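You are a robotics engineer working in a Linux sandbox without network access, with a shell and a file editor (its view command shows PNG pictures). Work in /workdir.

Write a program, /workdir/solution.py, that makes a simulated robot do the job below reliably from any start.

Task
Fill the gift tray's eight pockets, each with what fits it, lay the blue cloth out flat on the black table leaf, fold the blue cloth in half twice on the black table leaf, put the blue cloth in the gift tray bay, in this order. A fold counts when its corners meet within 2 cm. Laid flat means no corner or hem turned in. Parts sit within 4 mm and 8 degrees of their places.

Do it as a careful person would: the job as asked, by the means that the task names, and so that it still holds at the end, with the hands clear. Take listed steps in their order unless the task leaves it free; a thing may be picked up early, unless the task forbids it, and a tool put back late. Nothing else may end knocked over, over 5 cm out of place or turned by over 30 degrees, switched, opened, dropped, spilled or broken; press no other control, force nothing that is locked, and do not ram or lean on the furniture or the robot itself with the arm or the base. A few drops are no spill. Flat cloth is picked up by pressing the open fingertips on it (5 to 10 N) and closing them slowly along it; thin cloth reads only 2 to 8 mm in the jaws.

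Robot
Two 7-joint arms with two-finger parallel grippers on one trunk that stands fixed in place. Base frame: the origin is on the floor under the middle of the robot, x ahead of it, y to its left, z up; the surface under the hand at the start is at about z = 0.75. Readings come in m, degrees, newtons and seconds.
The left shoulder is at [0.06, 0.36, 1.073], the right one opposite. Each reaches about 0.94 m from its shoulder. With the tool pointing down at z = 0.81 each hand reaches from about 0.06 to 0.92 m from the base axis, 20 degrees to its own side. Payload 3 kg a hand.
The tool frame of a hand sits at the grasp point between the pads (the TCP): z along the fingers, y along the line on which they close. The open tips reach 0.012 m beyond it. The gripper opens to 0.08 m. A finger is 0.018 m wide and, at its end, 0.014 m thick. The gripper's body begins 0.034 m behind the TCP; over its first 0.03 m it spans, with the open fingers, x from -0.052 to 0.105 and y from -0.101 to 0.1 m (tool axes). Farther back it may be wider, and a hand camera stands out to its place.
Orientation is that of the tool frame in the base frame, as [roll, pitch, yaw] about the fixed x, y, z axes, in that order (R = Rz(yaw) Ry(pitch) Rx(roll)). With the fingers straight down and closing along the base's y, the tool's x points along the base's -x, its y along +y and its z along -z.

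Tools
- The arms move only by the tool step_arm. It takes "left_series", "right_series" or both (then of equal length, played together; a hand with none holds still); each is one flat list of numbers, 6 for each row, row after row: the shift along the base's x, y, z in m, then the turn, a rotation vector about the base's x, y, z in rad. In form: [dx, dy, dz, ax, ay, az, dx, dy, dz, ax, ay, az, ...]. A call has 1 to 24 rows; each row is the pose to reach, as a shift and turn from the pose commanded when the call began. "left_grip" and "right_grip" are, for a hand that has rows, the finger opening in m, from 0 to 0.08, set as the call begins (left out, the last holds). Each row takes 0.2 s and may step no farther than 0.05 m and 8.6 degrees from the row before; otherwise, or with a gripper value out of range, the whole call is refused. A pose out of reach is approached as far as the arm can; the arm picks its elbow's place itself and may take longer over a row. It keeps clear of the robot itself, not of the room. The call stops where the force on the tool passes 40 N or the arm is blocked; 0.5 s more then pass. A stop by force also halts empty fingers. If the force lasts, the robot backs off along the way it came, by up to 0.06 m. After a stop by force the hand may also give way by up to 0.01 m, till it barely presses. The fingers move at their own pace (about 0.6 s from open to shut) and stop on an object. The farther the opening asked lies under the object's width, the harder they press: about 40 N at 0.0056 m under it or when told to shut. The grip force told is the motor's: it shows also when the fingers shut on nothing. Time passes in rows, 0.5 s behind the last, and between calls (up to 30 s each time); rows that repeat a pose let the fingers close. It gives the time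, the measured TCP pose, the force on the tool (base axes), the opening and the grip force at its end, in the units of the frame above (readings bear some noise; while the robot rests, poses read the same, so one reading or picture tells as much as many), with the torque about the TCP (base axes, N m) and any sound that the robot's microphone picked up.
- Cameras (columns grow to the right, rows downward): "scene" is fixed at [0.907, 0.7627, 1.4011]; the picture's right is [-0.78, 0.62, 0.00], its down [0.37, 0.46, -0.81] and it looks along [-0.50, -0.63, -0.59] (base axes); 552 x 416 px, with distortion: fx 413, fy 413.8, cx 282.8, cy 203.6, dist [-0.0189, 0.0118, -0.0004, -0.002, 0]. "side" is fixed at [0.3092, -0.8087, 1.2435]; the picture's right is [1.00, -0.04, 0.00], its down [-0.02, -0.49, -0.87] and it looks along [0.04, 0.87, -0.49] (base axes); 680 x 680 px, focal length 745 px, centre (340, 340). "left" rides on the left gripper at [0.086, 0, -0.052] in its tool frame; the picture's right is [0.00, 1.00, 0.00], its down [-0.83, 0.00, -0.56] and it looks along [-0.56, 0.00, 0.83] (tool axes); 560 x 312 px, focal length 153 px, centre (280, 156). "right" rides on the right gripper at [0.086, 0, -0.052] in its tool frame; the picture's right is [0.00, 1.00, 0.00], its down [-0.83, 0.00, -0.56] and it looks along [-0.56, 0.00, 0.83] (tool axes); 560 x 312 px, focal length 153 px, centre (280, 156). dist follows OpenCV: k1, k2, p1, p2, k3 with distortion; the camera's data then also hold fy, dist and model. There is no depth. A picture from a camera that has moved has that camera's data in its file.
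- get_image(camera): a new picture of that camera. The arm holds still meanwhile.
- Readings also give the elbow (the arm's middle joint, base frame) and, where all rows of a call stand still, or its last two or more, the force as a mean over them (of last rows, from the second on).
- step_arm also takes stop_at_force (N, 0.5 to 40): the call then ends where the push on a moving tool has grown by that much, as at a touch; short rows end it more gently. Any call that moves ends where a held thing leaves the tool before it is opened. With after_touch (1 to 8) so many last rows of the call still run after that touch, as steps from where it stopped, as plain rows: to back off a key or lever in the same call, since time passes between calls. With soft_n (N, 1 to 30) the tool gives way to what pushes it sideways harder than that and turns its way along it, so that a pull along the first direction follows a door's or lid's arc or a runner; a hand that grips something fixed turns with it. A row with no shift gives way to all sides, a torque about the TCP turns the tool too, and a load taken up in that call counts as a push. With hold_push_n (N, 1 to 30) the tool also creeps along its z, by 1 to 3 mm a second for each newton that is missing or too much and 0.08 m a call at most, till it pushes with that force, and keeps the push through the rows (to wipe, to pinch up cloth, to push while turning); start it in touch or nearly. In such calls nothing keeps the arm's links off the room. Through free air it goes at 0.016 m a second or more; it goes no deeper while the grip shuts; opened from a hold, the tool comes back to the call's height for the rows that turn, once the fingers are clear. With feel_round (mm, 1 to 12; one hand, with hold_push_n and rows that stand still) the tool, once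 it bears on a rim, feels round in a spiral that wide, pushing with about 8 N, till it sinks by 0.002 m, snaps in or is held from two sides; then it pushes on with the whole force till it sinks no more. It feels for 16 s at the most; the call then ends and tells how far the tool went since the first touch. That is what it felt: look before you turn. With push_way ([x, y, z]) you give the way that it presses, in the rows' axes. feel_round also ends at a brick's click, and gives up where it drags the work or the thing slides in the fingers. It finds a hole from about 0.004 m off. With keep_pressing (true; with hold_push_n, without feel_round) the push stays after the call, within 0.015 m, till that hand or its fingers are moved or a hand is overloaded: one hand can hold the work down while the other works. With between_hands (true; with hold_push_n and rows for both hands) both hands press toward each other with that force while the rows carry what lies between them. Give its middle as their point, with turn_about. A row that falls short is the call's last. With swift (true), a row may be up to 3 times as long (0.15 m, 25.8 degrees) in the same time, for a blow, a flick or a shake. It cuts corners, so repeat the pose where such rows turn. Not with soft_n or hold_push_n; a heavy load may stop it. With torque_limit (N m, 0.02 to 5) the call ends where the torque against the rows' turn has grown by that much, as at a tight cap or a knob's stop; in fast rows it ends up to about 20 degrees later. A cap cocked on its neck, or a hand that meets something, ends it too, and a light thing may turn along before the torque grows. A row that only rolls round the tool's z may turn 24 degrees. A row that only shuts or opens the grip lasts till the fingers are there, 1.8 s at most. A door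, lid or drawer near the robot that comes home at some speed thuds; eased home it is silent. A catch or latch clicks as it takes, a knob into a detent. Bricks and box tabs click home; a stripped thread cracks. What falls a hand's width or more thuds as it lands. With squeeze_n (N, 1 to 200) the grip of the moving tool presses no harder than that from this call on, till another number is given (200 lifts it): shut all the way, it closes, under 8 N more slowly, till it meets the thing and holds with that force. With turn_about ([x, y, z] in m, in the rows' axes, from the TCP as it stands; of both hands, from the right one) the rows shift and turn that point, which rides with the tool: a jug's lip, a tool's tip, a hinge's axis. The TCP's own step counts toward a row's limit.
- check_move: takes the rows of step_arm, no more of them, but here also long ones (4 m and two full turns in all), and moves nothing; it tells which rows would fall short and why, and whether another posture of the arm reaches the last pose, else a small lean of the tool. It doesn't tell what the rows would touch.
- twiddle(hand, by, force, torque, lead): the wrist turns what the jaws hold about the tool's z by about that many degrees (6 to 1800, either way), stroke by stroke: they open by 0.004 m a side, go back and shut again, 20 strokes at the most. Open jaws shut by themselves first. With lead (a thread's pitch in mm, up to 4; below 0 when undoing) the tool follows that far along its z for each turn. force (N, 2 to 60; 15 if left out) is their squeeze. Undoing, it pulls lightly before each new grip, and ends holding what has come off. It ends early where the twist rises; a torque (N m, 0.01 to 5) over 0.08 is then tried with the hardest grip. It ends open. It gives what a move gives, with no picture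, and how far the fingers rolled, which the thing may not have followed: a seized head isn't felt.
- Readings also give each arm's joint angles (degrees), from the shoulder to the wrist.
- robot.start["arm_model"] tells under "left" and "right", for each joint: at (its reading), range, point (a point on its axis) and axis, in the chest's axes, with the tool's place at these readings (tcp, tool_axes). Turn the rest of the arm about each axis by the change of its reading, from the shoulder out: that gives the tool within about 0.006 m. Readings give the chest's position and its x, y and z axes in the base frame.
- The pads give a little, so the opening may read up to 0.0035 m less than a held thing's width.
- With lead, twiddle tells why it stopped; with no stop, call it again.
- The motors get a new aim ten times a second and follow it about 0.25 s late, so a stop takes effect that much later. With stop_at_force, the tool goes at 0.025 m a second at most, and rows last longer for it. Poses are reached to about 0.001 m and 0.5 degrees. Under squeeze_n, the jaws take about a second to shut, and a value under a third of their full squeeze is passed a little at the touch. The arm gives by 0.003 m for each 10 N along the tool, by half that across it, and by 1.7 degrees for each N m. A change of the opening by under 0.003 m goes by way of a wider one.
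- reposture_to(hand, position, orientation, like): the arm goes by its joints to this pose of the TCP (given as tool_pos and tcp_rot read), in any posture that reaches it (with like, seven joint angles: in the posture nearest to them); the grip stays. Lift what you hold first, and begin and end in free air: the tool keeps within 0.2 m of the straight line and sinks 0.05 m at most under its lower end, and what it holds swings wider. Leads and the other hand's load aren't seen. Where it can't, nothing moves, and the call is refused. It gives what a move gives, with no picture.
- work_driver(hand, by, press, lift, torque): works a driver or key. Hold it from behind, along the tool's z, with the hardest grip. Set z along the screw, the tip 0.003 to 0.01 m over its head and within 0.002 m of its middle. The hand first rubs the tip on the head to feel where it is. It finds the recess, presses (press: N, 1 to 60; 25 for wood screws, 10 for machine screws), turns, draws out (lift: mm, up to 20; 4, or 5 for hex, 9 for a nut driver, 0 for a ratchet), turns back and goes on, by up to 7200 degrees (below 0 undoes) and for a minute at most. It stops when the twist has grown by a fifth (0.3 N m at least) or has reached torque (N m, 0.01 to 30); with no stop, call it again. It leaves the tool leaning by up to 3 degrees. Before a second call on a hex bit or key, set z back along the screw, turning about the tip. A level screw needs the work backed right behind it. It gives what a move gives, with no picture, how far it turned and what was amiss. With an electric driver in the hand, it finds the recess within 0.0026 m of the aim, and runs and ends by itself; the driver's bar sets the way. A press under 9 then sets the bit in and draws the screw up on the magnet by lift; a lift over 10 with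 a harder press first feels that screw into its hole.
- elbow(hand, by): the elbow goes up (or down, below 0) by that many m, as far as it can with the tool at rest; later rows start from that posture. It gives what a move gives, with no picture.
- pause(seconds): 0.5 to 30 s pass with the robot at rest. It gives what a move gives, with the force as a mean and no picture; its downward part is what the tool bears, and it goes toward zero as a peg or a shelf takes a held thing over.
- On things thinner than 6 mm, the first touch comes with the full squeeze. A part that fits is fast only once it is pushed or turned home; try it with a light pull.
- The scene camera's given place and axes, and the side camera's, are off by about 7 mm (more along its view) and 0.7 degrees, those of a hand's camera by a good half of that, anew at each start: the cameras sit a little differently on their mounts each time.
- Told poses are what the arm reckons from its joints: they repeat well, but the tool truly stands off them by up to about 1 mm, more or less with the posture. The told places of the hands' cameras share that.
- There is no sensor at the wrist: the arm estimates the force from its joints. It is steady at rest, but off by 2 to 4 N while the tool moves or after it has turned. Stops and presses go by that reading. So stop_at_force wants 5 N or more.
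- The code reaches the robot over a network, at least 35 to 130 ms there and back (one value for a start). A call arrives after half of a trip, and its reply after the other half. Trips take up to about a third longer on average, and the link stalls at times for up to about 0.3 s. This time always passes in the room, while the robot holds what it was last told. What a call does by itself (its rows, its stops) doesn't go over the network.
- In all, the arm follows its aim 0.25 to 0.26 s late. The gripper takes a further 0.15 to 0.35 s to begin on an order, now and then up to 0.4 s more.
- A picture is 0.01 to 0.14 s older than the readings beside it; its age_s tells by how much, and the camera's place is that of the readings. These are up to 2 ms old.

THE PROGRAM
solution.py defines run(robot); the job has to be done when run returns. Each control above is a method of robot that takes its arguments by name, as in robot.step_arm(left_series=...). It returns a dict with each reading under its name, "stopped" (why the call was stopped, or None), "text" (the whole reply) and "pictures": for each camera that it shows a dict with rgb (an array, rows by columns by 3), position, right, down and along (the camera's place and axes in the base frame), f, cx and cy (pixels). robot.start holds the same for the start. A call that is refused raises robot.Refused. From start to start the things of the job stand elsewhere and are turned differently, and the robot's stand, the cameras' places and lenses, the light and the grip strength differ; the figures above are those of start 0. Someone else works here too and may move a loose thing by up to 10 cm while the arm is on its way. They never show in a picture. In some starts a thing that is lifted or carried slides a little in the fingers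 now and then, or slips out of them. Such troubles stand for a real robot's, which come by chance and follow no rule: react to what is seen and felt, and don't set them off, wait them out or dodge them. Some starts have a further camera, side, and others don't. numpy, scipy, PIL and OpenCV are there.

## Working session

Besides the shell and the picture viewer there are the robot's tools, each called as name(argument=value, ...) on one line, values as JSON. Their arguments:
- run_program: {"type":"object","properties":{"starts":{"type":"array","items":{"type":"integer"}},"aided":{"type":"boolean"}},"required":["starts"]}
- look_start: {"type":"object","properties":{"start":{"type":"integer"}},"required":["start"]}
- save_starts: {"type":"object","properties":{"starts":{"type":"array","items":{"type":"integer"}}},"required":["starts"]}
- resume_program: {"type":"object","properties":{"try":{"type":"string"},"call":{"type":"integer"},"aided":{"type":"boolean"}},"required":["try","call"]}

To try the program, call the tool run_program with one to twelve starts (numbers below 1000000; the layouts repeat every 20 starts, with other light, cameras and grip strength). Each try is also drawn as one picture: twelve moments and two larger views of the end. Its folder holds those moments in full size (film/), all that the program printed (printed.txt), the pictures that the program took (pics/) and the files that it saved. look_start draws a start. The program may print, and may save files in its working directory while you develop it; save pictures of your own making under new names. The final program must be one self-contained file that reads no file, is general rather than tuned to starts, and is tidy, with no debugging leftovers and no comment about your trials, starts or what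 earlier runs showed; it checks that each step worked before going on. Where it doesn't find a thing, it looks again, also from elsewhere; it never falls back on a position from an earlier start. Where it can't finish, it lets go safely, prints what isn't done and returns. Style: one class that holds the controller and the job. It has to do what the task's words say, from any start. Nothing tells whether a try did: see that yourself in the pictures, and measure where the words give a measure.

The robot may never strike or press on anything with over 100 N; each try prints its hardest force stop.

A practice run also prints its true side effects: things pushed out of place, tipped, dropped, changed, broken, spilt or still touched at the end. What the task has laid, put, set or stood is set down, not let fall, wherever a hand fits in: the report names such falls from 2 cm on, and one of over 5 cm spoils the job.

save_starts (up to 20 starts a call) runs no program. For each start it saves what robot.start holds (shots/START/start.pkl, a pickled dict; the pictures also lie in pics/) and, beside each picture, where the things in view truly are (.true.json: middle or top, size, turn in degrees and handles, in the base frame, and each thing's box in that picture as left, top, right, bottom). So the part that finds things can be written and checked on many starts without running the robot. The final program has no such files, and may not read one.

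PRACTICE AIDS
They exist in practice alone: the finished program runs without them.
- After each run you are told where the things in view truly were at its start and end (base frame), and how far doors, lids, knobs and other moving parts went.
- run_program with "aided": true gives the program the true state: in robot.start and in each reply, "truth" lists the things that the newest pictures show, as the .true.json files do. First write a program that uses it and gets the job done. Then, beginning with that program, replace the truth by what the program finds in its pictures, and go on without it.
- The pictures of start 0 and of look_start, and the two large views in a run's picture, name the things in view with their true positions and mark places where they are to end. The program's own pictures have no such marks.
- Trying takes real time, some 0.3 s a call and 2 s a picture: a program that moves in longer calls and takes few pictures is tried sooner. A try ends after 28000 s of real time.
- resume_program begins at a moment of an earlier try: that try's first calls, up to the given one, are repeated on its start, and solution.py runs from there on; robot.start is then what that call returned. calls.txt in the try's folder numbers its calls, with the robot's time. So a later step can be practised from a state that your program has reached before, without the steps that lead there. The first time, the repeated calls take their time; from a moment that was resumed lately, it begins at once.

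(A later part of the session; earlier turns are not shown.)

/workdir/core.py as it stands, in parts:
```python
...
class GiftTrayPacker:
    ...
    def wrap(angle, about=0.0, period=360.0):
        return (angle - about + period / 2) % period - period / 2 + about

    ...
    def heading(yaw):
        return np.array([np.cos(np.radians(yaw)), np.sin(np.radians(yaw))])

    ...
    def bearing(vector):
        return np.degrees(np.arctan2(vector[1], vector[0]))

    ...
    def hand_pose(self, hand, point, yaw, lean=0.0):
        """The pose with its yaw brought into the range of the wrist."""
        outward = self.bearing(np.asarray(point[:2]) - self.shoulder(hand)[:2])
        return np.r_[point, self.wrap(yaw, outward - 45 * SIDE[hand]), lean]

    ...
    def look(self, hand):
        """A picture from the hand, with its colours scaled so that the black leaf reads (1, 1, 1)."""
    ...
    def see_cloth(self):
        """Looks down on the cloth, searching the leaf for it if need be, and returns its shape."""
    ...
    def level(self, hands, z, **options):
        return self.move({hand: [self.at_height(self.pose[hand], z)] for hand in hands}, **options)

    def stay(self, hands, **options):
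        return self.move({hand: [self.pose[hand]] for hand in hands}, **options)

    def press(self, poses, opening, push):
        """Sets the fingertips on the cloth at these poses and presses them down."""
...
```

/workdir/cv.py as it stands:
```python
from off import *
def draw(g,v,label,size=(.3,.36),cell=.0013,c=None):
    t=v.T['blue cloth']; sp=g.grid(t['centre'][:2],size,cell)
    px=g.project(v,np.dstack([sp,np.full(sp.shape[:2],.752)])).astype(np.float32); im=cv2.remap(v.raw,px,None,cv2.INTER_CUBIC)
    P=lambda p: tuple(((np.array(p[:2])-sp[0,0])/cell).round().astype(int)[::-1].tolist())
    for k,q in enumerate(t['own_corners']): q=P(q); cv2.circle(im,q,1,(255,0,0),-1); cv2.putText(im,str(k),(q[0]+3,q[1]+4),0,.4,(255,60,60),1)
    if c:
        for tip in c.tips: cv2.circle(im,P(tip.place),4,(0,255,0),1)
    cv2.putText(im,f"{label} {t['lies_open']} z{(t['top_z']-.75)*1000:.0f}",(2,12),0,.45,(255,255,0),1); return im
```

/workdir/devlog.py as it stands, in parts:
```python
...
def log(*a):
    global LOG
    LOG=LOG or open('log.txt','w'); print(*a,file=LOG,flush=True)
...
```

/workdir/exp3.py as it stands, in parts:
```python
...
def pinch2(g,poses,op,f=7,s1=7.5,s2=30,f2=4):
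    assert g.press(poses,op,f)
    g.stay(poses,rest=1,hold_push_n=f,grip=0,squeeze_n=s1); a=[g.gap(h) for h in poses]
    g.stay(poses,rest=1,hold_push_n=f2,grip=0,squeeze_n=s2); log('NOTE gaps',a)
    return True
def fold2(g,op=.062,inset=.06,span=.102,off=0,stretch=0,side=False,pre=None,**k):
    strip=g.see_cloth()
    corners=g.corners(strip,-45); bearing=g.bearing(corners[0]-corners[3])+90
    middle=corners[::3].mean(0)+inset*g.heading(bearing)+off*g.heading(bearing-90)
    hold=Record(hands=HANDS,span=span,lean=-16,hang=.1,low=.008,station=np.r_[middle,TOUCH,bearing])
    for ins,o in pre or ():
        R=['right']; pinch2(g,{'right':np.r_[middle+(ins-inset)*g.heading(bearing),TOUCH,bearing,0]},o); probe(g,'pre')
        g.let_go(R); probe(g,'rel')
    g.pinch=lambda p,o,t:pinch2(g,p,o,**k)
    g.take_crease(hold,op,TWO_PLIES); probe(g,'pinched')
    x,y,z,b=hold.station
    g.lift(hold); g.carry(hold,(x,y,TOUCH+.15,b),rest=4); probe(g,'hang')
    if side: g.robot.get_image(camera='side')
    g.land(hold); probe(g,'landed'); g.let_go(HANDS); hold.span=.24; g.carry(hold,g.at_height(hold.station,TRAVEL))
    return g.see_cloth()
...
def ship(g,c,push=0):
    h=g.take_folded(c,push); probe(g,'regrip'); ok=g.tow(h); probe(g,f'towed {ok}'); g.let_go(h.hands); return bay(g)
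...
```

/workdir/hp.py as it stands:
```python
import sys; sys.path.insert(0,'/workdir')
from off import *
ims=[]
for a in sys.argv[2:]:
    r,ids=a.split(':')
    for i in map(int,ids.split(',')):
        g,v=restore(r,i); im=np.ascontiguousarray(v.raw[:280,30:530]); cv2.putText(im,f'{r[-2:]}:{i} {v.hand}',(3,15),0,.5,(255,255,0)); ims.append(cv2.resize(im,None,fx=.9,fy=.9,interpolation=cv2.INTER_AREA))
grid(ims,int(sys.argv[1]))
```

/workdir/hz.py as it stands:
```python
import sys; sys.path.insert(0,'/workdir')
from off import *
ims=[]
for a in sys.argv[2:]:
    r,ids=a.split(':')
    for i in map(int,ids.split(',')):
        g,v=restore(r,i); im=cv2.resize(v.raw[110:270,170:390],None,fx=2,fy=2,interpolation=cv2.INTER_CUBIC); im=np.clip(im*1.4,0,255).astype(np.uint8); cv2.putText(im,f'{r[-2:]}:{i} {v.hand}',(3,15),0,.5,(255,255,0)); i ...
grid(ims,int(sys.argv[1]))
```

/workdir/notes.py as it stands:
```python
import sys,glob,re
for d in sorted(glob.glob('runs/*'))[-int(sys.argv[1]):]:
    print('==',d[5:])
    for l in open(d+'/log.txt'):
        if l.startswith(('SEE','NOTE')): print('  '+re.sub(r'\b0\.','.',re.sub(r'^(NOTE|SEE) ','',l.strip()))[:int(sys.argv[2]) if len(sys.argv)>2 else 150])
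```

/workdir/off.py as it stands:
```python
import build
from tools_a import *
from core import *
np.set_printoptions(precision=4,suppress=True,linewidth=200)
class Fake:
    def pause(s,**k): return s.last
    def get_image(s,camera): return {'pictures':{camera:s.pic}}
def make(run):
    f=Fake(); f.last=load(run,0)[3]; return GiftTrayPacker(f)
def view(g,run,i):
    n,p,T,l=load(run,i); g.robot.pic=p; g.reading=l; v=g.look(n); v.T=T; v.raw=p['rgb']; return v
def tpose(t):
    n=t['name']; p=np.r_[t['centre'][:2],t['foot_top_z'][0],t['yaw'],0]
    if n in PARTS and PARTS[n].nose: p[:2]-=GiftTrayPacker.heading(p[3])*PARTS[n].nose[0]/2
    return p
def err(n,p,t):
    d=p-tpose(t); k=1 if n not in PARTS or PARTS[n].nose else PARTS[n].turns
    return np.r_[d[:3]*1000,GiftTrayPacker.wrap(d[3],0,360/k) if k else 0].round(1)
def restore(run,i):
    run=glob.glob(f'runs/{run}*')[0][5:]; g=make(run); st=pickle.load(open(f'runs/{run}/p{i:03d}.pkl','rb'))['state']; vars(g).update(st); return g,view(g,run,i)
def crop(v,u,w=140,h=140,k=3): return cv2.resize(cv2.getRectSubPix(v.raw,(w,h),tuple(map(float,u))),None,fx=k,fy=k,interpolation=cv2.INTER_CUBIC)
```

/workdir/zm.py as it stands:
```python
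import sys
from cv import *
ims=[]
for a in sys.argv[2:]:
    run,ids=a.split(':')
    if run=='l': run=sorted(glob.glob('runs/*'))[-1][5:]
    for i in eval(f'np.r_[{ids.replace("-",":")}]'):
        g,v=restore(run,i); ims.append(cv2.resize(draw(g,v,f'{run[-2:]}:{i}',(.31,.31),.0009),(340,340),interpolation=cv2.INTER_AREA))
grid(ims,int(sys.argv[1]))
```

resume_program(try="063_start93", call=325, aided=true)

```text
start 93: the program ran to its end; ended at 651 s after 58 calls; force stops 0; side effects: none; picture: runs/081_start93/film.png
truly, at the start (base frame, m): gift tray middle [0.389, -0.384, 0.758], turned 1.0 degrees; cleaner bottle middle [0.463, 0.269, 0.763], turned 117.0 degrees; mini driver middle [0.296, 0.027, 0.758], turned -112.0 degrees; lens brush middle [0.401, 0.373, 0.759], turned 124.0 degrees; gel pot middle [0.299, -0.118, 0.761], turned 81.0 degrees; pad pot middle [0.316, 0.337, 0.76], turned -139.0 degrees; screw vial middle [0.495, 0.407, 0.763], turned -118.0 degrees; hook box middle [0.543, 0.061, 0.759], turned -176.0 degrees; wax cube middle [0.585, 0.358, 0.761], turned -19.0 degrees; blue cloth middle [0.467, -0.064, 0.764], its own corners [[0.42, 0.026, 0.758], [0.46, -0.061, 0.752], [0.563, -0.162, 0.751], [0.494, 0.028, 0.755]], 36% lying open; black table leaf top [0.418, 0.0, 0.75], turned -90.0 degrees; gift tray bay top [0.388, -0.325, 0.753], turned 1.0 degrees; box near end wall middle [0.646, 0.166, 0.806], turned to 3.0 degrees (shut 0.0, open 90.0); corner tab middle [0.654, 0.212, 0.805], turned to 0.0 degrees (shut 0.0, open 90.0); box near end wall middle [0.645, 0.164, 0.803], turned to 0.0 degrees (shut 0.0, open 90.0); corner tab middle [0.653, 0.21, 0.803], turned to 0.0 degrees (shut 0.0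, open 90.0)
truly, at the end (base frame, m): gift tray middle [0.389, -0.385, 0.758], turned 2.0 degrees; cleaner bottle middle [0.356, -0.46, 0.767], turned 2.0 degrees; mini driver middle [0.349, -0.423, 0.762], turned -179.0 degrees; lens brush middle [0.441, -0.42, 0.763], turned 1.0 degrees; gel pot middle [0.454, -0.464, 0.765], turned 158.0 degrees; pad pot middle [0.416, -0.499, 0.764], turned -153.0 degrees; screw vial middle [0.461, -0.504, 0.767], turned -130.0 degrees; hook box middle [0.329, -0.503, 0.763], turned -179.0 degrees; wax cube middle [0.374, -0.502, 0.765], turned 2.0 degrees; blue cloth middle [0.392, -0.321, 0.757], its own corners [[0.339, -0.254, 0.757], [0.335, -0.269, 0.758], [0.333, -0.261, 0.756], [0.339, -0.257, 0.756]], 25% lying open; black table leaf top [0.418, 0.0, 0.75], turned -90.0 degrees; gift tray bay top [0.388, -0.326, 0.753], turned 2.0 degrees; clear plastic bag middle [0.711, -0.387, 0.753], its own corners [[0.605, -0.352, 0.755], [0.614, -0.443, 0.751], [0.823, -0.422, 0.751], [0.814, -0.33, 0.755]], 100% lying open; left temple arm middle [0.65, -0.159, 0.779], turned to -0.0 degrees (shut 85.0, open 0.0); clear plastic bag middle [0.713, -0.415, 0.758], its own corners [[0.603, -0.391, 0.759], [0.623, -0.481, 0.762], [0.827, -0.438, 0.753], [0.809, -0.348, 0.759]], 100% lying open; clear plastic bag middle [0.715, -0.414, 0.755], its own corners [[0.604, -0.408, 0.754], [0.638, -0.492, 0.764], [0.832, -0.418, 0.753], [0.8, -0.333, 0.759]], 100% lying open
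truly, parts that move: box near end wall turns from 0 (shut) to 90 (open) degrees: 3 at the start, 3 to 3 on the way, 3 at the end; corner tab turns from 0 (shut) to 90 (open) degrees: 0 at the start, 0 to 5 on the way, 5 at the end; box near end wall turns from 0 (shut) to 90 (open) degrees: 0 at the start, 0 to 0 on the way, 0 at the end; corner tab turns from 0 (shut) to 90 (open) degrees: 0 at the start, 0 to 0 on the way, 0 at the end; left temple arm turns from 85 (shut) to 0 (open) degrees: -0 at the start, -0 to -0 on the way, -0 at the end; box near end wall turns from 0 (shut) to 90 (open) degrees: 0 at the start, 0 to 0 on the way, 0 at the end; right temple arm turns from 88 (shut) to 0 (open) degrees: 0 at the start, 0 to 0 on the way, 0 at the end
```

```bash
cd /workdir; python3 notes.py 2 110 | grep -v -e STRIP -e gaps; python3 zm.py 4 080:5,6,9 081:5,6,9
```

```text
== 080_start93
  063_start93 c=fold2(g); c=nudge(g,c); ship(g,c)
  pinched 1 @14 [26, 28] [-105,-94,95,93] [-54,-56,-62,-59] [1,2,1,1] 1
  hang 2 @17 [26, 28] [-6,-9,11,5] [-36,-55,-66,-61] [30,56,56,54] 149
  landed 3 @21 [26, 28] [-115,-96,-86,-92] [-43,-58,-67,-60] [1,2,4,2] 7
  5 ? @31 .28 .27 [134,142] .9 z16 s [-18,0,12,6] t [13,-2,-10,-3] z [1,1,3,2] MAX 38
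  nudge .006 0 0
  6 ? @38 .28 .27 [133,143] .9 z16 s [-20,1,13,6] t [11,-1,-7,-2] z [1,2,3,2] MAX 38
  take_folded
  regrip 7 @51 [449] [-132,-105,-103,-109] [-28,-35,-53,-47] [1,3,3,2] 82
  wed {ok}'); g.let_go(h.hands); return bay(g)                                                    ~~~~~^^^   Fil
== 081_start93
  063_start93 c=fold2(g); c=nudge(g,c,pin=.07,over=.002); ship(g,c)
  pinched 1 @14 [28, 28] [-104,-91,94,92] [-55,-59,-63,-59] [1,1,1,1] 1
  hang 2 @17 [28, 28] [-4,-12,11,8] [-45,-55,-61,-44] [38,54,55,42] 149
  landed 3 @21 [28, 28] [-110,-98,-91,-101] [-48,-54,-60,-47] [1,3,4,1] 8
  5 SQUARE @31 .27 .27 [132,136] .95 z21 s [-10,2,10,-2] t [4,-2,-8,5] z [1,3,4,1] MAX 23
  nudge .002 0 .07
  6 SQUARE @40 .27 .27 [132,135] .95 z21 s [-9,2,10,-2] t [5,-1,-9,5] z [1,3,4,1] MAX 24
  take_folded
  regrip 7 @50 [28] [-109,-94,-88,-101] [-57,-58,-67,-55] [1,3,4,1] 1
  towed True 8 @53 [26] [-116,-100,-109,-113] [-49,-53,-55,-49] [7,8,6,6] 8
  bay 9 @58 [-49,-53,-55,-49] [74,59,67,71] [7,8,6,6] MAX 16 top 25
Traceback (most recent call last):
  File "/workdir/zm.py", line 8, in <module>
    g,v=restore(run,i); ims.append(cv2.resize(draw(g,v,f'{run[-2:]}:{i}',(.31,.31),.0009),(340,340),interpolation=cv2.INTER_AREA))
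        ~~~~~~~^^^^^^^
  File "/workdir/off.py", line 20, in restore
    run=glob.glob(f'runs/{run}*')[0][5:]; g=make(run); st=pickle.load(open(f'runs/{run}/p{i:03d}.pkl','rb'))['state']; vars(g).update(st); return g,view(g,run,i)
                                                                      ~~~~^^^^^^^^^^^^^^^^^^^^^^^^^^^^^^^^^
FileNotFoundError: [Errno 2] No such file or directory: 'runs/080_start93/p009.pkl'
```

View /workdir/tmp/a.png

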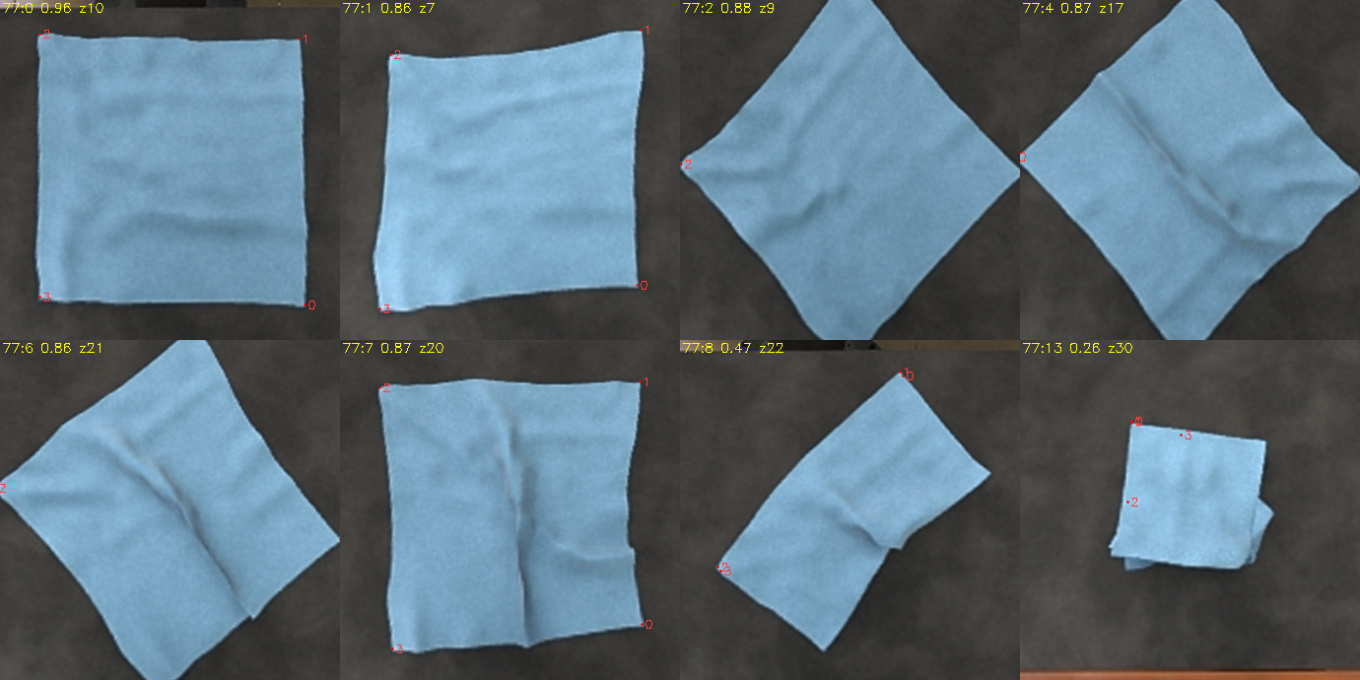

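```bash
cd /workdir; cat >> exp3.py <<'E'
def nudge2(g,c,over=.006,more=0,f=5,floor=0,lean=0):
    k=np.linalg.norm(c.Q-np.median(c.Q,0),axis=1).argmax(); a=c.Q[k]; b=np.delete(c.Q,k,0).mean(0); d=b-a; L=np.linalg.norm(d); d/=L
    ah=g.wrap(c.yaw,g.bearing(d),90); A=g.heading(ah); T=g.heading(ah+90); T=T*np.sign((c.middle-a)@T)
    p=a+T*.004+A*(over-.009)
    g.press({'right':g.hand_pose('right',np.r_[p,TOUCH+floor],ah,lean)},.002,f); g.look('right')
    g.go('right',g.pose['right']+np.r_[d*(L+more),0,0,0],step=.004,hold_push_n=f); g.look('right')
    g.level(['right'],TRAVEL,step=.02); log('NOTE nudge',over,more,round(L*1e3)); return g.see_cloth()
E
cat > tmp/queue.txt <<'E'
063_start93 c=fold2(g,op=.06); c=nudge2(g,c,more=-.004); c=nudge2(g,c,more=0); ship(g,c,.01)
E
```

```text
(no output)
```

resume_program(try="063_start93", call=325, aided=true)

```text
start 93: the program ran to its end; ended at 672 s after 69 calls; force stops 0; side effects: none; picture: runs/082_start93/film.png
truly, at the start (base frame, m): gift tray middle [0.389, -0.384, 0.758], turned 1.0 degrees; cleaner bottle middle [0.463, 0.269, 0.763], turned 117.0 degrees; mini driver middle [0.296, 0.027, 0.758], turned -112.0 degrees; lens brush middle [0.401, 0.373, 0.759], turned 124.0 degrees; gel pot middle [0.299, -0.118, 0.761], turned 81.0 degrees; pad pot middle [0.316, 0.337, 0.76], turned -139.0 degrees; screw vial middle [0.495, 0.407, 0.763], turned -118.0 degrees; hook box middle [0.543, 0.061, 0.759], turned -176.0 degrees; wax cube middle [0.585, 0.358, 0.761], turned -19.0 degrees; blue cloth middle [0.467, -0.064, 0.764], its own corners [[0.42, 0.026, 0.758], [0.46, -0.061, 0.752], [0.563, -0.162, 0.751], [0.494, 0.028, 0.755]], 36% lying open; black table leaf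 top [0.418, 0.0, 0.75], turned -90.0 degrees; gift tray bay top [0.388, -0.325, 0.753], turned 1.0 degrees; box near end wall middle [0.646, 0.166, 0.806], turned to 3.0 degrees (shut 0.0, open 90.0); corner tab middle [0.654, 0.212, 0.805], turned to 0.0 degrees (shut 0.0, open 90.0); box near end wall middle [0.645, 0.164, 0.803], turned to 0.0 degrees (shut 0.0, open 90.0); corner tab middle [0.653, 0.21, 0.803], turned to 0.0 degrees (shut 0.0, open 90.0)
truly, at the end (base frame, m): gift tray middle [0.389, -0.385, 0.758], turned 2.0 degrees; cleaner bottle middle [0.356, -0.46, 0.767], turned 2.0 degrees; mini driver middle [0.349, -0.423, 0.762], turned -179.0 degrees; lens brush middle [0.441, -0.42, 0.763], turned 1.0 degrees; gel pot middle [0.454, -0.464, 0.765], turned 158.0 degrees; pad pot middle [0.416, -0.499, 0.764], turned -153.0 degrees; screw vial middle [0.461, -0.504, 0.767], turned -130.0 degrees; hook box middle [0.329, -0.503, 0.763], turned -179.0 degrees; wax cube middle [0.374, -0.502, 0.765], turned 2.0 degrees; blue cloth middle [0.396, -0.325, 0.758], its own corners [[0.347, -0.255, 0.755], [0.346, -0.267, 0.758], [0.335, -0.268, 0.757], [0.337, -0.271, 0.757]], 26% lying open; black table leaf top [0.418, 0.0, 0.75], turned -90.0 degrees; gift tray bay top [0.388, -0.326, 0.753], turned 2.0 degrees; clear plastic bag middle [0.711, -0.387, 0.753], its own corners [[0.605, -0.352, 0.755], [0.614, -0.443, 0.751], [0.823, -0.422, 0.751], [0.814, -0.33, 0.755]], 100% lying open; left temple arm middle [0.65, -0.159, 0.779], turned to -0.0 degrees (shut 85.0, open 0.0); clear plastic bag middle [0.713, -0.415, 0.758], its own corners [[0.603, -0.391, 0.759], [0.623, -0.481, 0.762], [0.827, -0.438, 0.753], [0.809, -0.348, 0.759]], 100% lying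 open; clear plastic bag middle [0.715, -0.414, 0.755], its own corners [[0.604, -0.408, 0.754], [0.638, -0.492, 0.764], [0.832, -0.418, 0.753], [0.8, -0.333, 0.759]], 100% lying open
truly, parts that move: box near end wall turns from 0 (shut) to 90 (open) degrees: 3 at the start, 3 to 3 on the way, 3 at the end; corner tab turns from 0 (shut) to 90 (open) degrees: 0 at the start, 0 to 5 on the way, 5 at the end; box near end wall turns from 0 (shut) to 90 (open) degrees: 0 at the start, 0 to 0 on the way, 0 at the end; corner tab turns from 0 (shut) to 90 (open) degrees: 0 at the start, 0 to 0 on the way, 0 at the end; left temple arm turns from 85 (shut) to 0 (open) degrees: -0 at the start, -0 to -0 on the way, -0 at the end; box near end wall turns from 0 (shut) to 90 (open) degrees: 0 at the start, 0 to 0 on the way, 0 at the end; right temple arm turns from 88 (shut) to 0 (open) degrees: 0 at the start, 0 to 0 on the way, 0 at the end
```

```bash
cd /workdir; python3 notes.py 1 110 | grep -v -e STRIP -e gaps; python3 hz.py 3 082:5,6,7,8,11,12
```

```text
== 082_start93
  063_start93 c=fold2(g,op=.06); c=nudge2(g,c,more=-.004); c=nudge2(g,c,more=0); ship(g,c,.01)
  pinched 1 @14 [28, 28] [-106,-94,96,93] [-53,-58,-61,-57] [1,1,1,1] 1
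  hang 2 @17 [28, 28] [-6,-13,13,9] [-52,-63,-66,-60] [38,56,55,53] 148
  landed 3 @21 [29, 29] [-108,-100,-93,-92] [-51,-55,-60,-57] [1,3,3,3] 9
  5 SQUARE @31 .27 .27 [131,131] .96 z14 s [-10,-3,6,6] t [5,1,-4,-1] z [1,3,2,3] MAX 18
  nudge .006 -.004 14
  8 SQUARE @42 .27 .26 [130,131] .97 z14 s [-11,-3,7,6] t [4,1,-4,-1] z [1,3,3,3] MAX 20
  nudge .006 0 15
  11 SQUARE @51 .27 .27 [130,132] .96 z14 s [-12,-1,6,7] t [3,1,-3,0] z [1,3,2,3] MAX 19
  take_folded
  regrip 12 @61 [36] [-100,-91,-82,-82] [-60,-60,-68,-65] [1,3,2,3] 1
  towed True 13 @64 [26] [-114,-100,-103,-99] [-40,-34,-52,-50] [5,8,7,7] 7
  bay 14 @69 [-41,-42,-53,-51] [72,60,60,57] [5,8,7,7] MAX 19 top 22
```

View /workdir/tmp/a.png

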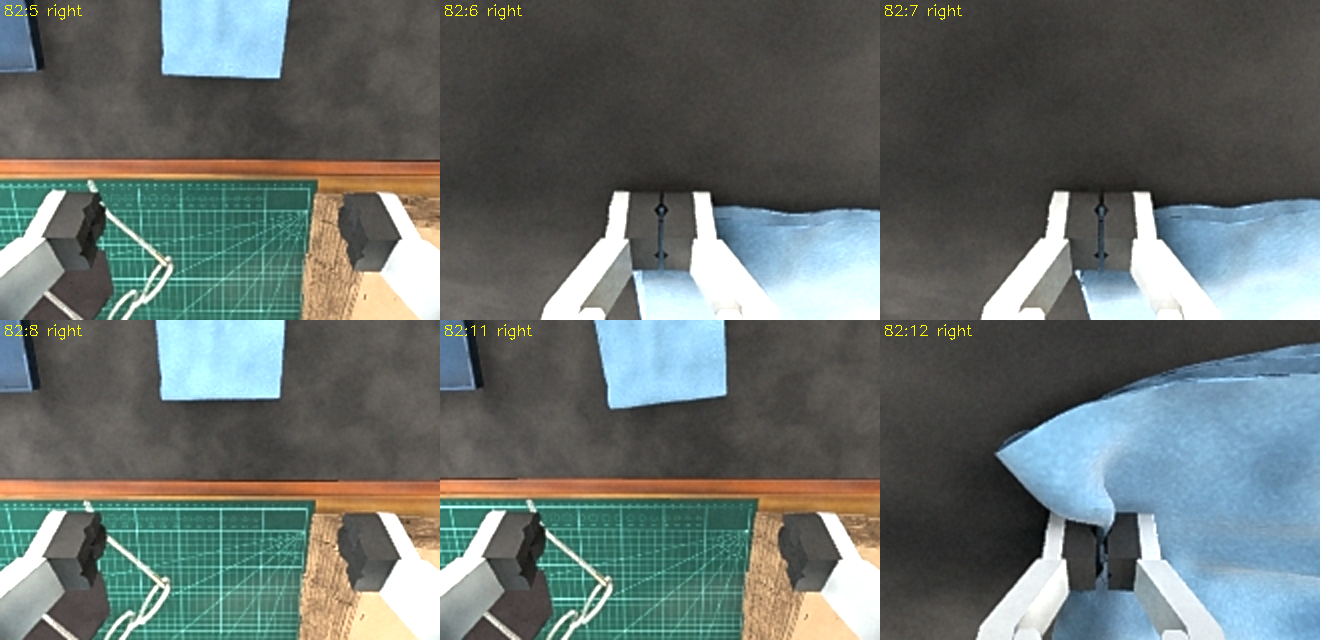

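```bash
cd /workdir; cat >> exp3.py <<'E'
def pinch3(g,poses,op,opl=.062,up=0,f=7,press=True,lean=0):
    L,R=['left'],['right']
    g.stay(L,grip=opl); g.level(L,TOUCH+.05); pinch2(g,{'left':poses['left']},opl)
    if up or lean: g.go('left',g.pose['left']+[0,0,up,0,lean],step=.01)
    g.level(R,TOUCH+.03+up); g.look('right')
    if press: pinch2(g,{'right':poses['right']},op,f=f)
    else:
        g.level(R,TOUCH+.002+up,step=.005); g.stay(R,grip=0,squeeze_n=7.5); g.stay(R,grip=0,squeeze_n=30)
    return True
E
sed -i 's/side=False,pre=None,\*\*k/side=False,pre=None,how=pinch2,**k/; s/lambda p,o,t:pinch2/lambda p,o,t:how/' exp3.py
cat > tmp/queue.txt <<'E'
063_start93 c=fold2(g,op=.062,how=pinch3)
E
```

```text
(no output)
```

resume_program(try="063_start93", call=325, aided=true)

```text
start 93: the program ran to its end; ended at 615 s after 38 calls; force stops 0; side effects: none; picture: runs/083_start93/film.png
truly, at the start (base frame, m): gift tray middle [0.389, -0.384, 0.758], turned 1.0 degrees; cleaner bottle middle [0.463, 0.269, 0.763], turned 117.0 degrees; mini driver middle [0.296, 0.027, 0.758], turned -112.0 degrees; lens brush middle [0.401, 0.373, 0.759], turned 124.0 degrees; gel pot middle [0.299, -0.118, 0.761], turned 81.0 degrees; pad pot middle [0.316, 0.337, 0.76], turned -139.0 degrees; screw vial middle [0.495, 0.407, 0.763], turned -118.0 degrees; hook box middle [0.543, 0.061, 0.759], turned -176.0 degrees; wax cube middle [0.585, 0.358, 0.761], turned -19.0 degrees; blue cloth middle [0.467, -0.064, 0.764], its own corners [[0.42, 0.026, 0.758], [0.46, -0.061, 0.752], [0.563, -0.162, 0.751], [0.494, 0.028, 0.755]], 36% lying open; black table leaf top [0.418, 0.0, 0.75], turned -90.0 degrees; gift tray bay top [0.388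, -0.325, 0.753], turned 1.0 degrees; box near end wall middle [0.646, 0.166, 0.806], turned to 3.0 degrees (shut 0.0, open 90.0); corner tab middle [0.654, 0.212, 0.805], turned to 0.0 degrees (shut 0.0, open 90.0); box near end wall middle [0.645, 0.164, 0.803], turned to 0.0 degrees (shut 0.0, open 90.0); corner tab middle [0.653, 0.21, 0.803], turned to 0.0 degrees (shut 0.0, open 90.0)
truly, at the end (base frame, m): gift tray middle [0.389, -0.385, 0.758], turned 2.0 degrees; cleaner bottle middle [0.356, -0.46, 0.767], turned 2.0 degrees; mini driver middle [0.349, -0.423, 0.762], turned -179.0 degrees; lens brush middle [0.441, -0.42, 0.763], turned 1.0 degrees; gel pot middle [0.454, -0.464, 0.765], turned 158.0 degrees; pad pot middle [0.416, -0.499, 0.764], turned -153.0 degrees; screw vial middle [0.461, -0.504, 0.767], turned -130.0 degrees; hook box middle [0.329, -0.503, 0.763], turned -179.0 degrees; wax cube middle [0.374, -0.502, 0.765], turned 2.0 degrees; blue cloth middle [0.423, -0.053, 0.753], its own corners [[0.365, -0.114, 0.753], [0.376, -0.117, 0.753], [0.365, -0.11, 0.752], [0.365, -0.106, 0.753]], 27% lying open; black table leaf top [0.418, 0.0, 0.75], turned -90.0 degrees; gift tray bay top [0.388, -0.326, 0.753], turned 2.0 degrees; left temple arm middle [0.65, -0.159, 0.779], turned to -0.0 degrees (shut 85.0, open 0.0); corner tab middle [0.641, 0.119, 0.807], turned to 5.0 degrees (shut 0.0, open 90.0); corner tab middle [0.641, 0.117, 0.804], turned to 0.0 degrees (shut 0.0, open 90.0); box near end wall middle [0.645, 0.164, 0.803], turned to 0.0 degrees (shut 0.0, open 90.0)
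truly, parts that move: box near end wall turns from 0 (shut) to 90 (open) degrees: 3 at the start, 3 to 3 on the way, 3 at the end; corner tab turns from 0 (shut) to 90 (open) degrees: 0 at the start, 0 to 5 on the way, 5 at the end; box near end wall turns from 0 (shut) to 90 (open) degrees: 0 at the start, 0 to 0 on the way, 0 at the end; corner tab turns from 0 (shut) to 90 (open) degrees: 0 at the start, 0 to 0 on the way, 0 at the end; left temple arm turns from 85 (shut) to 0 (open) degrees: -0 at the start, -0 to -0 on the way, -0 at the end; box near end wall turns from 0 (shut) to 90 (open) degrees: 0 at the start, 0 to 0 on the way, 0 at the end; right temple arm turns from 88 (shut) to 0 (open) degrees: 0 at the start, 0 to 0 on the way, 0 at the end
```

```bash
cd /workdir; python3 notes.py 1 110 | grep -v -e STRIP; python3 hp.py 3 083:1,2,3
```

```text
== 083_start93
  063_start93 c=fold2(g,op=.062,how=pinch3)
  gaps [.0029]
  gaps [.006]
  pinched 2 @21 [28, 60] [-94,-80,91,89] [-58,-61,-60,-57] [1,1,1,1] 1
  hang 3 @24 [28, 61] [-3,-4,7,4] [-64,-66,-64,-60] [52,68,55,55] 148
  landed 4 @28 [28, 60] [-95,-83,-95,-95] [-64,-67,-61,-56] [3,3,2,3] 6
  6 SQUARE @38 .27 .26 [128,132] .96 z15 s [-3,8,-3,-3] t [-2,-5,2,6] z [3,3,2,3] MAX 16
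```

View /workdir/tmp/a.png

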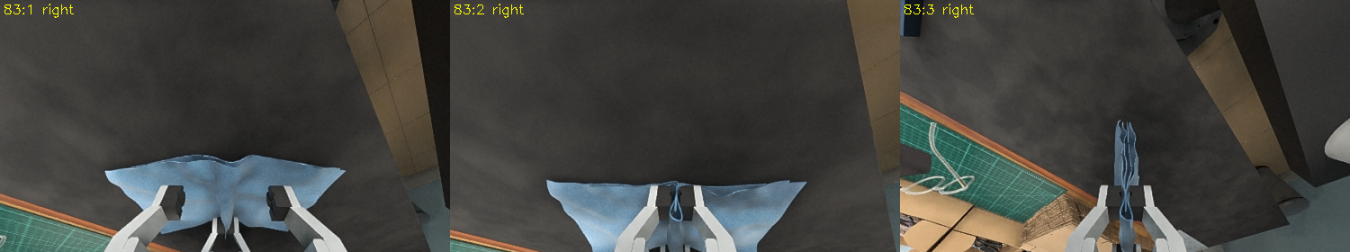

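```bash
cd /workdir && ls | head -80 && wc -l src/*.py && cat exp3.py | head -220
```

```text
__pycache__
build.py
cm.py
core.py
cs.py
cv.py
dev0.py
devlog.py
ed.py
exp.py
exp2.py
exp3.py
fs.py
hp.py
hz.py
lg.py
lint.py
notes.py
off.py
pics
runs
sh.py
shc.py
shots
show.py
sol_full.py
solution.py
src
start0
su.py
tmp
tools_a.py
zm.py
zoom.py
zoom2.py
   87 src/a_head.py
   55 src/b_geom.py
  115 src/c_move.py
  215 src/d_see.py
  145 src/e_find.py
  288 src/f_parts.py
  107 src/g_cloth_see.py
  361 src/h_cloth.py
   28 src/z_run.py
 1401 total
from devlog import *
def pop():
    L=open('/workdir/tmp/queue.txt').read().strip().split('\n'); open('/workdir/tmp/queue.txt','w').write('\n'.join(L[1:])+'\n'); return L[0]
def begin(robot,run):
    g=resume(robot,run); g.choose_spot(); return g
def pinch2(g,poses,op,f=7,s1=7.5,s2=30,f2=4):
    assert g.press(poses,op,f)
    g.stay(poses,rest=1,hold_push_n=f,grip=0,squeeze_n=s1); a=[g.gap(h) for h in poses]
    g.stay(poses,rest=1,hold_push_n=f2,grip=0,squeeze_n=s2); log('NOTE gaps',a)
    return True
def fold2(g,op=.062,inset=.06,span=.102,off=0,stretch=0,side=False,pre=None,how=pinch2,**k):
    strip=g.see_cloth()
    corners=g.corners(strip,-45); bearing=g.bearing(corners[0]-corners[3])+90
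    middle=corners[::3].mean(0)+inset*g.heading(bearing)+off*g.heading(bearing-90)
    hold=Record(hands=HANDS,span=span,lean=-16,hang=.1,low=.008,station=np.r_[middle,TOUCH,bearing])
    for ins,o in pre or ():
        R=['right']; pinch2(g,{'right':np.r_[middle+(ins-inset)*g.heading(bearing),TOUCH,bearing,0]},o); probe(g,'pre')
        g.let_go(R); probe(g,'rel')
    g.pinch=lambda p,o,t:how(g,p,o,**k)
    g.take_crease(hold,op,TWO_PLIES); probe(g,'pinched')
    x,y,z,b=hold.station
    g.lift(hold); g.carry(hold,(x,y,TOUCH+.15,b),rest=4); probe(g,'hang')
    if side: g.robot.get_image(camera='side')
    g.land(hold); probe(g,'landed'); g.let_go(HANDS); hold.span=.24; g.carry(hold,g.at_height(hold.station,TRAVEL))
    return g.see_cloth()
def see(g,label=''):
    c=g.see_cloth(); diag(g,c); return c
def diag(g,c):
    q=c.Q*1e3; k=g.corners(c,0)*1e3
    log('NOTE diag',*[round(np.linalg.norm(a[i]-a[i+2])) for a in(q,k) for i in(0,1)])
def diron(g,c,k,inset=.035):
    turn=g.wrap(180-g.bearing(c.Q[k]-c.middle)); out=np.array([g.leaf[0]-LEAF[0]/2+inset,g.spot[1]+.04])
    S=g.spot+CLEAR
    if abs(turn)>45: c=g.slide(c,(S,0),(S,turn)); turn=g.wrap(180-g.bearing(c.Q[k]-c.middle))
    c=g.slide(c,(S,turn),(out,turn),(out,turn),(out,turn),(S,turn)); diag(g,c); return c
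def square_up(g,c):
    turn=g.wrap(-c.yaw,0,90); c=g.slide(c,(g.spot+CLEAR,turn),(g.spot+[.01,0],turn)); diag(g,c); return c
def pull(g,c,i,j,f=7,a=.05,b=.01):
    if c.Q[i,1]<c.Q[j,1]: i,j=j,i
    d=c.Q[i]-c.Q[j]; L=np.linalg.norm(d)
    h=Record(hands=HANDS,span=L-2*a,lean=0,station=np.r_[(c.Q[i]+c.Q[j])/2,TOUCH,g.bearing(d)])
    ok=g.press(g.abreast(h,h.station),.02,f); h.span=L-2*b
    g.move({k:[g.at_height(p,g.pose[k][2])] for k,p in g.abreast(h,h.station).items()},step=.004,hold_push_n=f); g.level(HANDS,TRAVEL,step=.02)
    log('NOTE pull',ok); return see(g)
def nudge(g,c,over=.006,more=0,f=5,pin=0,floor=0):
    k=np.linalg.norm(c.Q-np.median(c.Q,0),axis=1).argmax(); a=c.Q[k]; b=np.delete(c.Q,k,0).mean(0); d=b-a; L=np.linalg.norm(d); d/=L
    ah=g.wrap(c.yaw,g.bearing(d),90); A=g.heading(ah); T=g.heading(ah+90); T=T*np.sign((c.middle-a)@T)
    op=pin or .002
    p=a+T*.006+A*(over-(.014+op/2 if not pin else -op/2))
    g.press({'right':g.hand_pose('right',np.r_[p,TOUCH+floor],g.wrap(ah+90,45,180))},op,f)
    v=d*(L+more)
    if not pin: g.go('right',g.pose['right']+np.r_[v,0,0,0],step=.004,hold_push_n=f)
    else:
        p0=g.pose['right'][:2].copy()
        for s in(.33,.67,1): g.go('right',np.r_[p0+s*(v-A*(v@A)/2),g.pose['right'][2:]],hold_push_n=f,grip=op-s*(v@A),squeeze_n=200)
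    g.level(['right'],TRAVEL,step=.02); log('NOTE nudge',over,more,pin); return g.see_cloth()
def ship(g,c,push=0):
    h=g.take_folded(c,push); probe(g,'regrip'); ok=g.tow(h); probe(g,f'towed {ok}'); g.let_go(h.hands); return bay(g)
def bay(g):
    r=g.see_bay(); t=g.robot.T['blue cloth']; q=np.array(t['own_corners']); D=np.linalg.norm(q[:,None]-q,axis=2).max()
    o=(g.to_own(g.tray,q)-[0,BAY_Y,0])*1e3
    log('NOTE bay',g.robot.n-1,f'@{g.robot.calls}',*[str(a).replace(' ','') for a in o.T.round().astype(int).tolist()],'MAX',round(D*1e3),'top',round(t['top_z']*1e3-750)); return q
def nudge2(g,c,over=.006,more=0,f=5,floor=0,lean=0):
    k=np.linalg.norm(c.Q-np.median(c.Q,0),axis=1).argmax(); a=c.Q[k]; b=np.delete(c.Q,k,0).mean(0); d=b-a; L=np.linalg.norm(d); d/=L
    ah=g.wrap(c.yaw,g.bearing(d),90); A=g.heading(ah); T=g.heading(ah+90); T=T*np.sign((c.middle-a)@T)
    p=a+T*.004+A*(over-.009)
    g.press({'right':g.hand_pose('right',np.r_[p,TOUCH+floor],ah,lean)},.002,f); g.look('right')
    g.go('right',g.pose['right']+np.r_[d*(L+more),0,0,0],step=.004,hold_push_n=f); g.look('right')
    g.level(['right'],TRAVEL,step=.02); log('NOTE nudge',over,more,round(L*1e3)); return g.see_cloth()
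def pinch3(g,poses,op,opl=.062,up=0,f=7,press=True,lean=0):
    L,R=['left'],['right']
    g.stay(L,grip=opl); g.level(L,TOUCH+.05); pinch2(g,{'left':poses['left']},opl)
    if up or lean: g.go('left',g.pose['left']+[0,0,up,0,lean],step=.01)
    g.level(R,TOUCH+.03+up); g.look('right')
    if press: pinch2(g,{'right':poses['right']},op,f=f)
    else:
        g.level(R,TOUCH+.002+up,step=.005); g.stay(R,grip=0,squeeze_n=7.5); g.stay(R,grip=0,squeeze_n=30)
    return True
```

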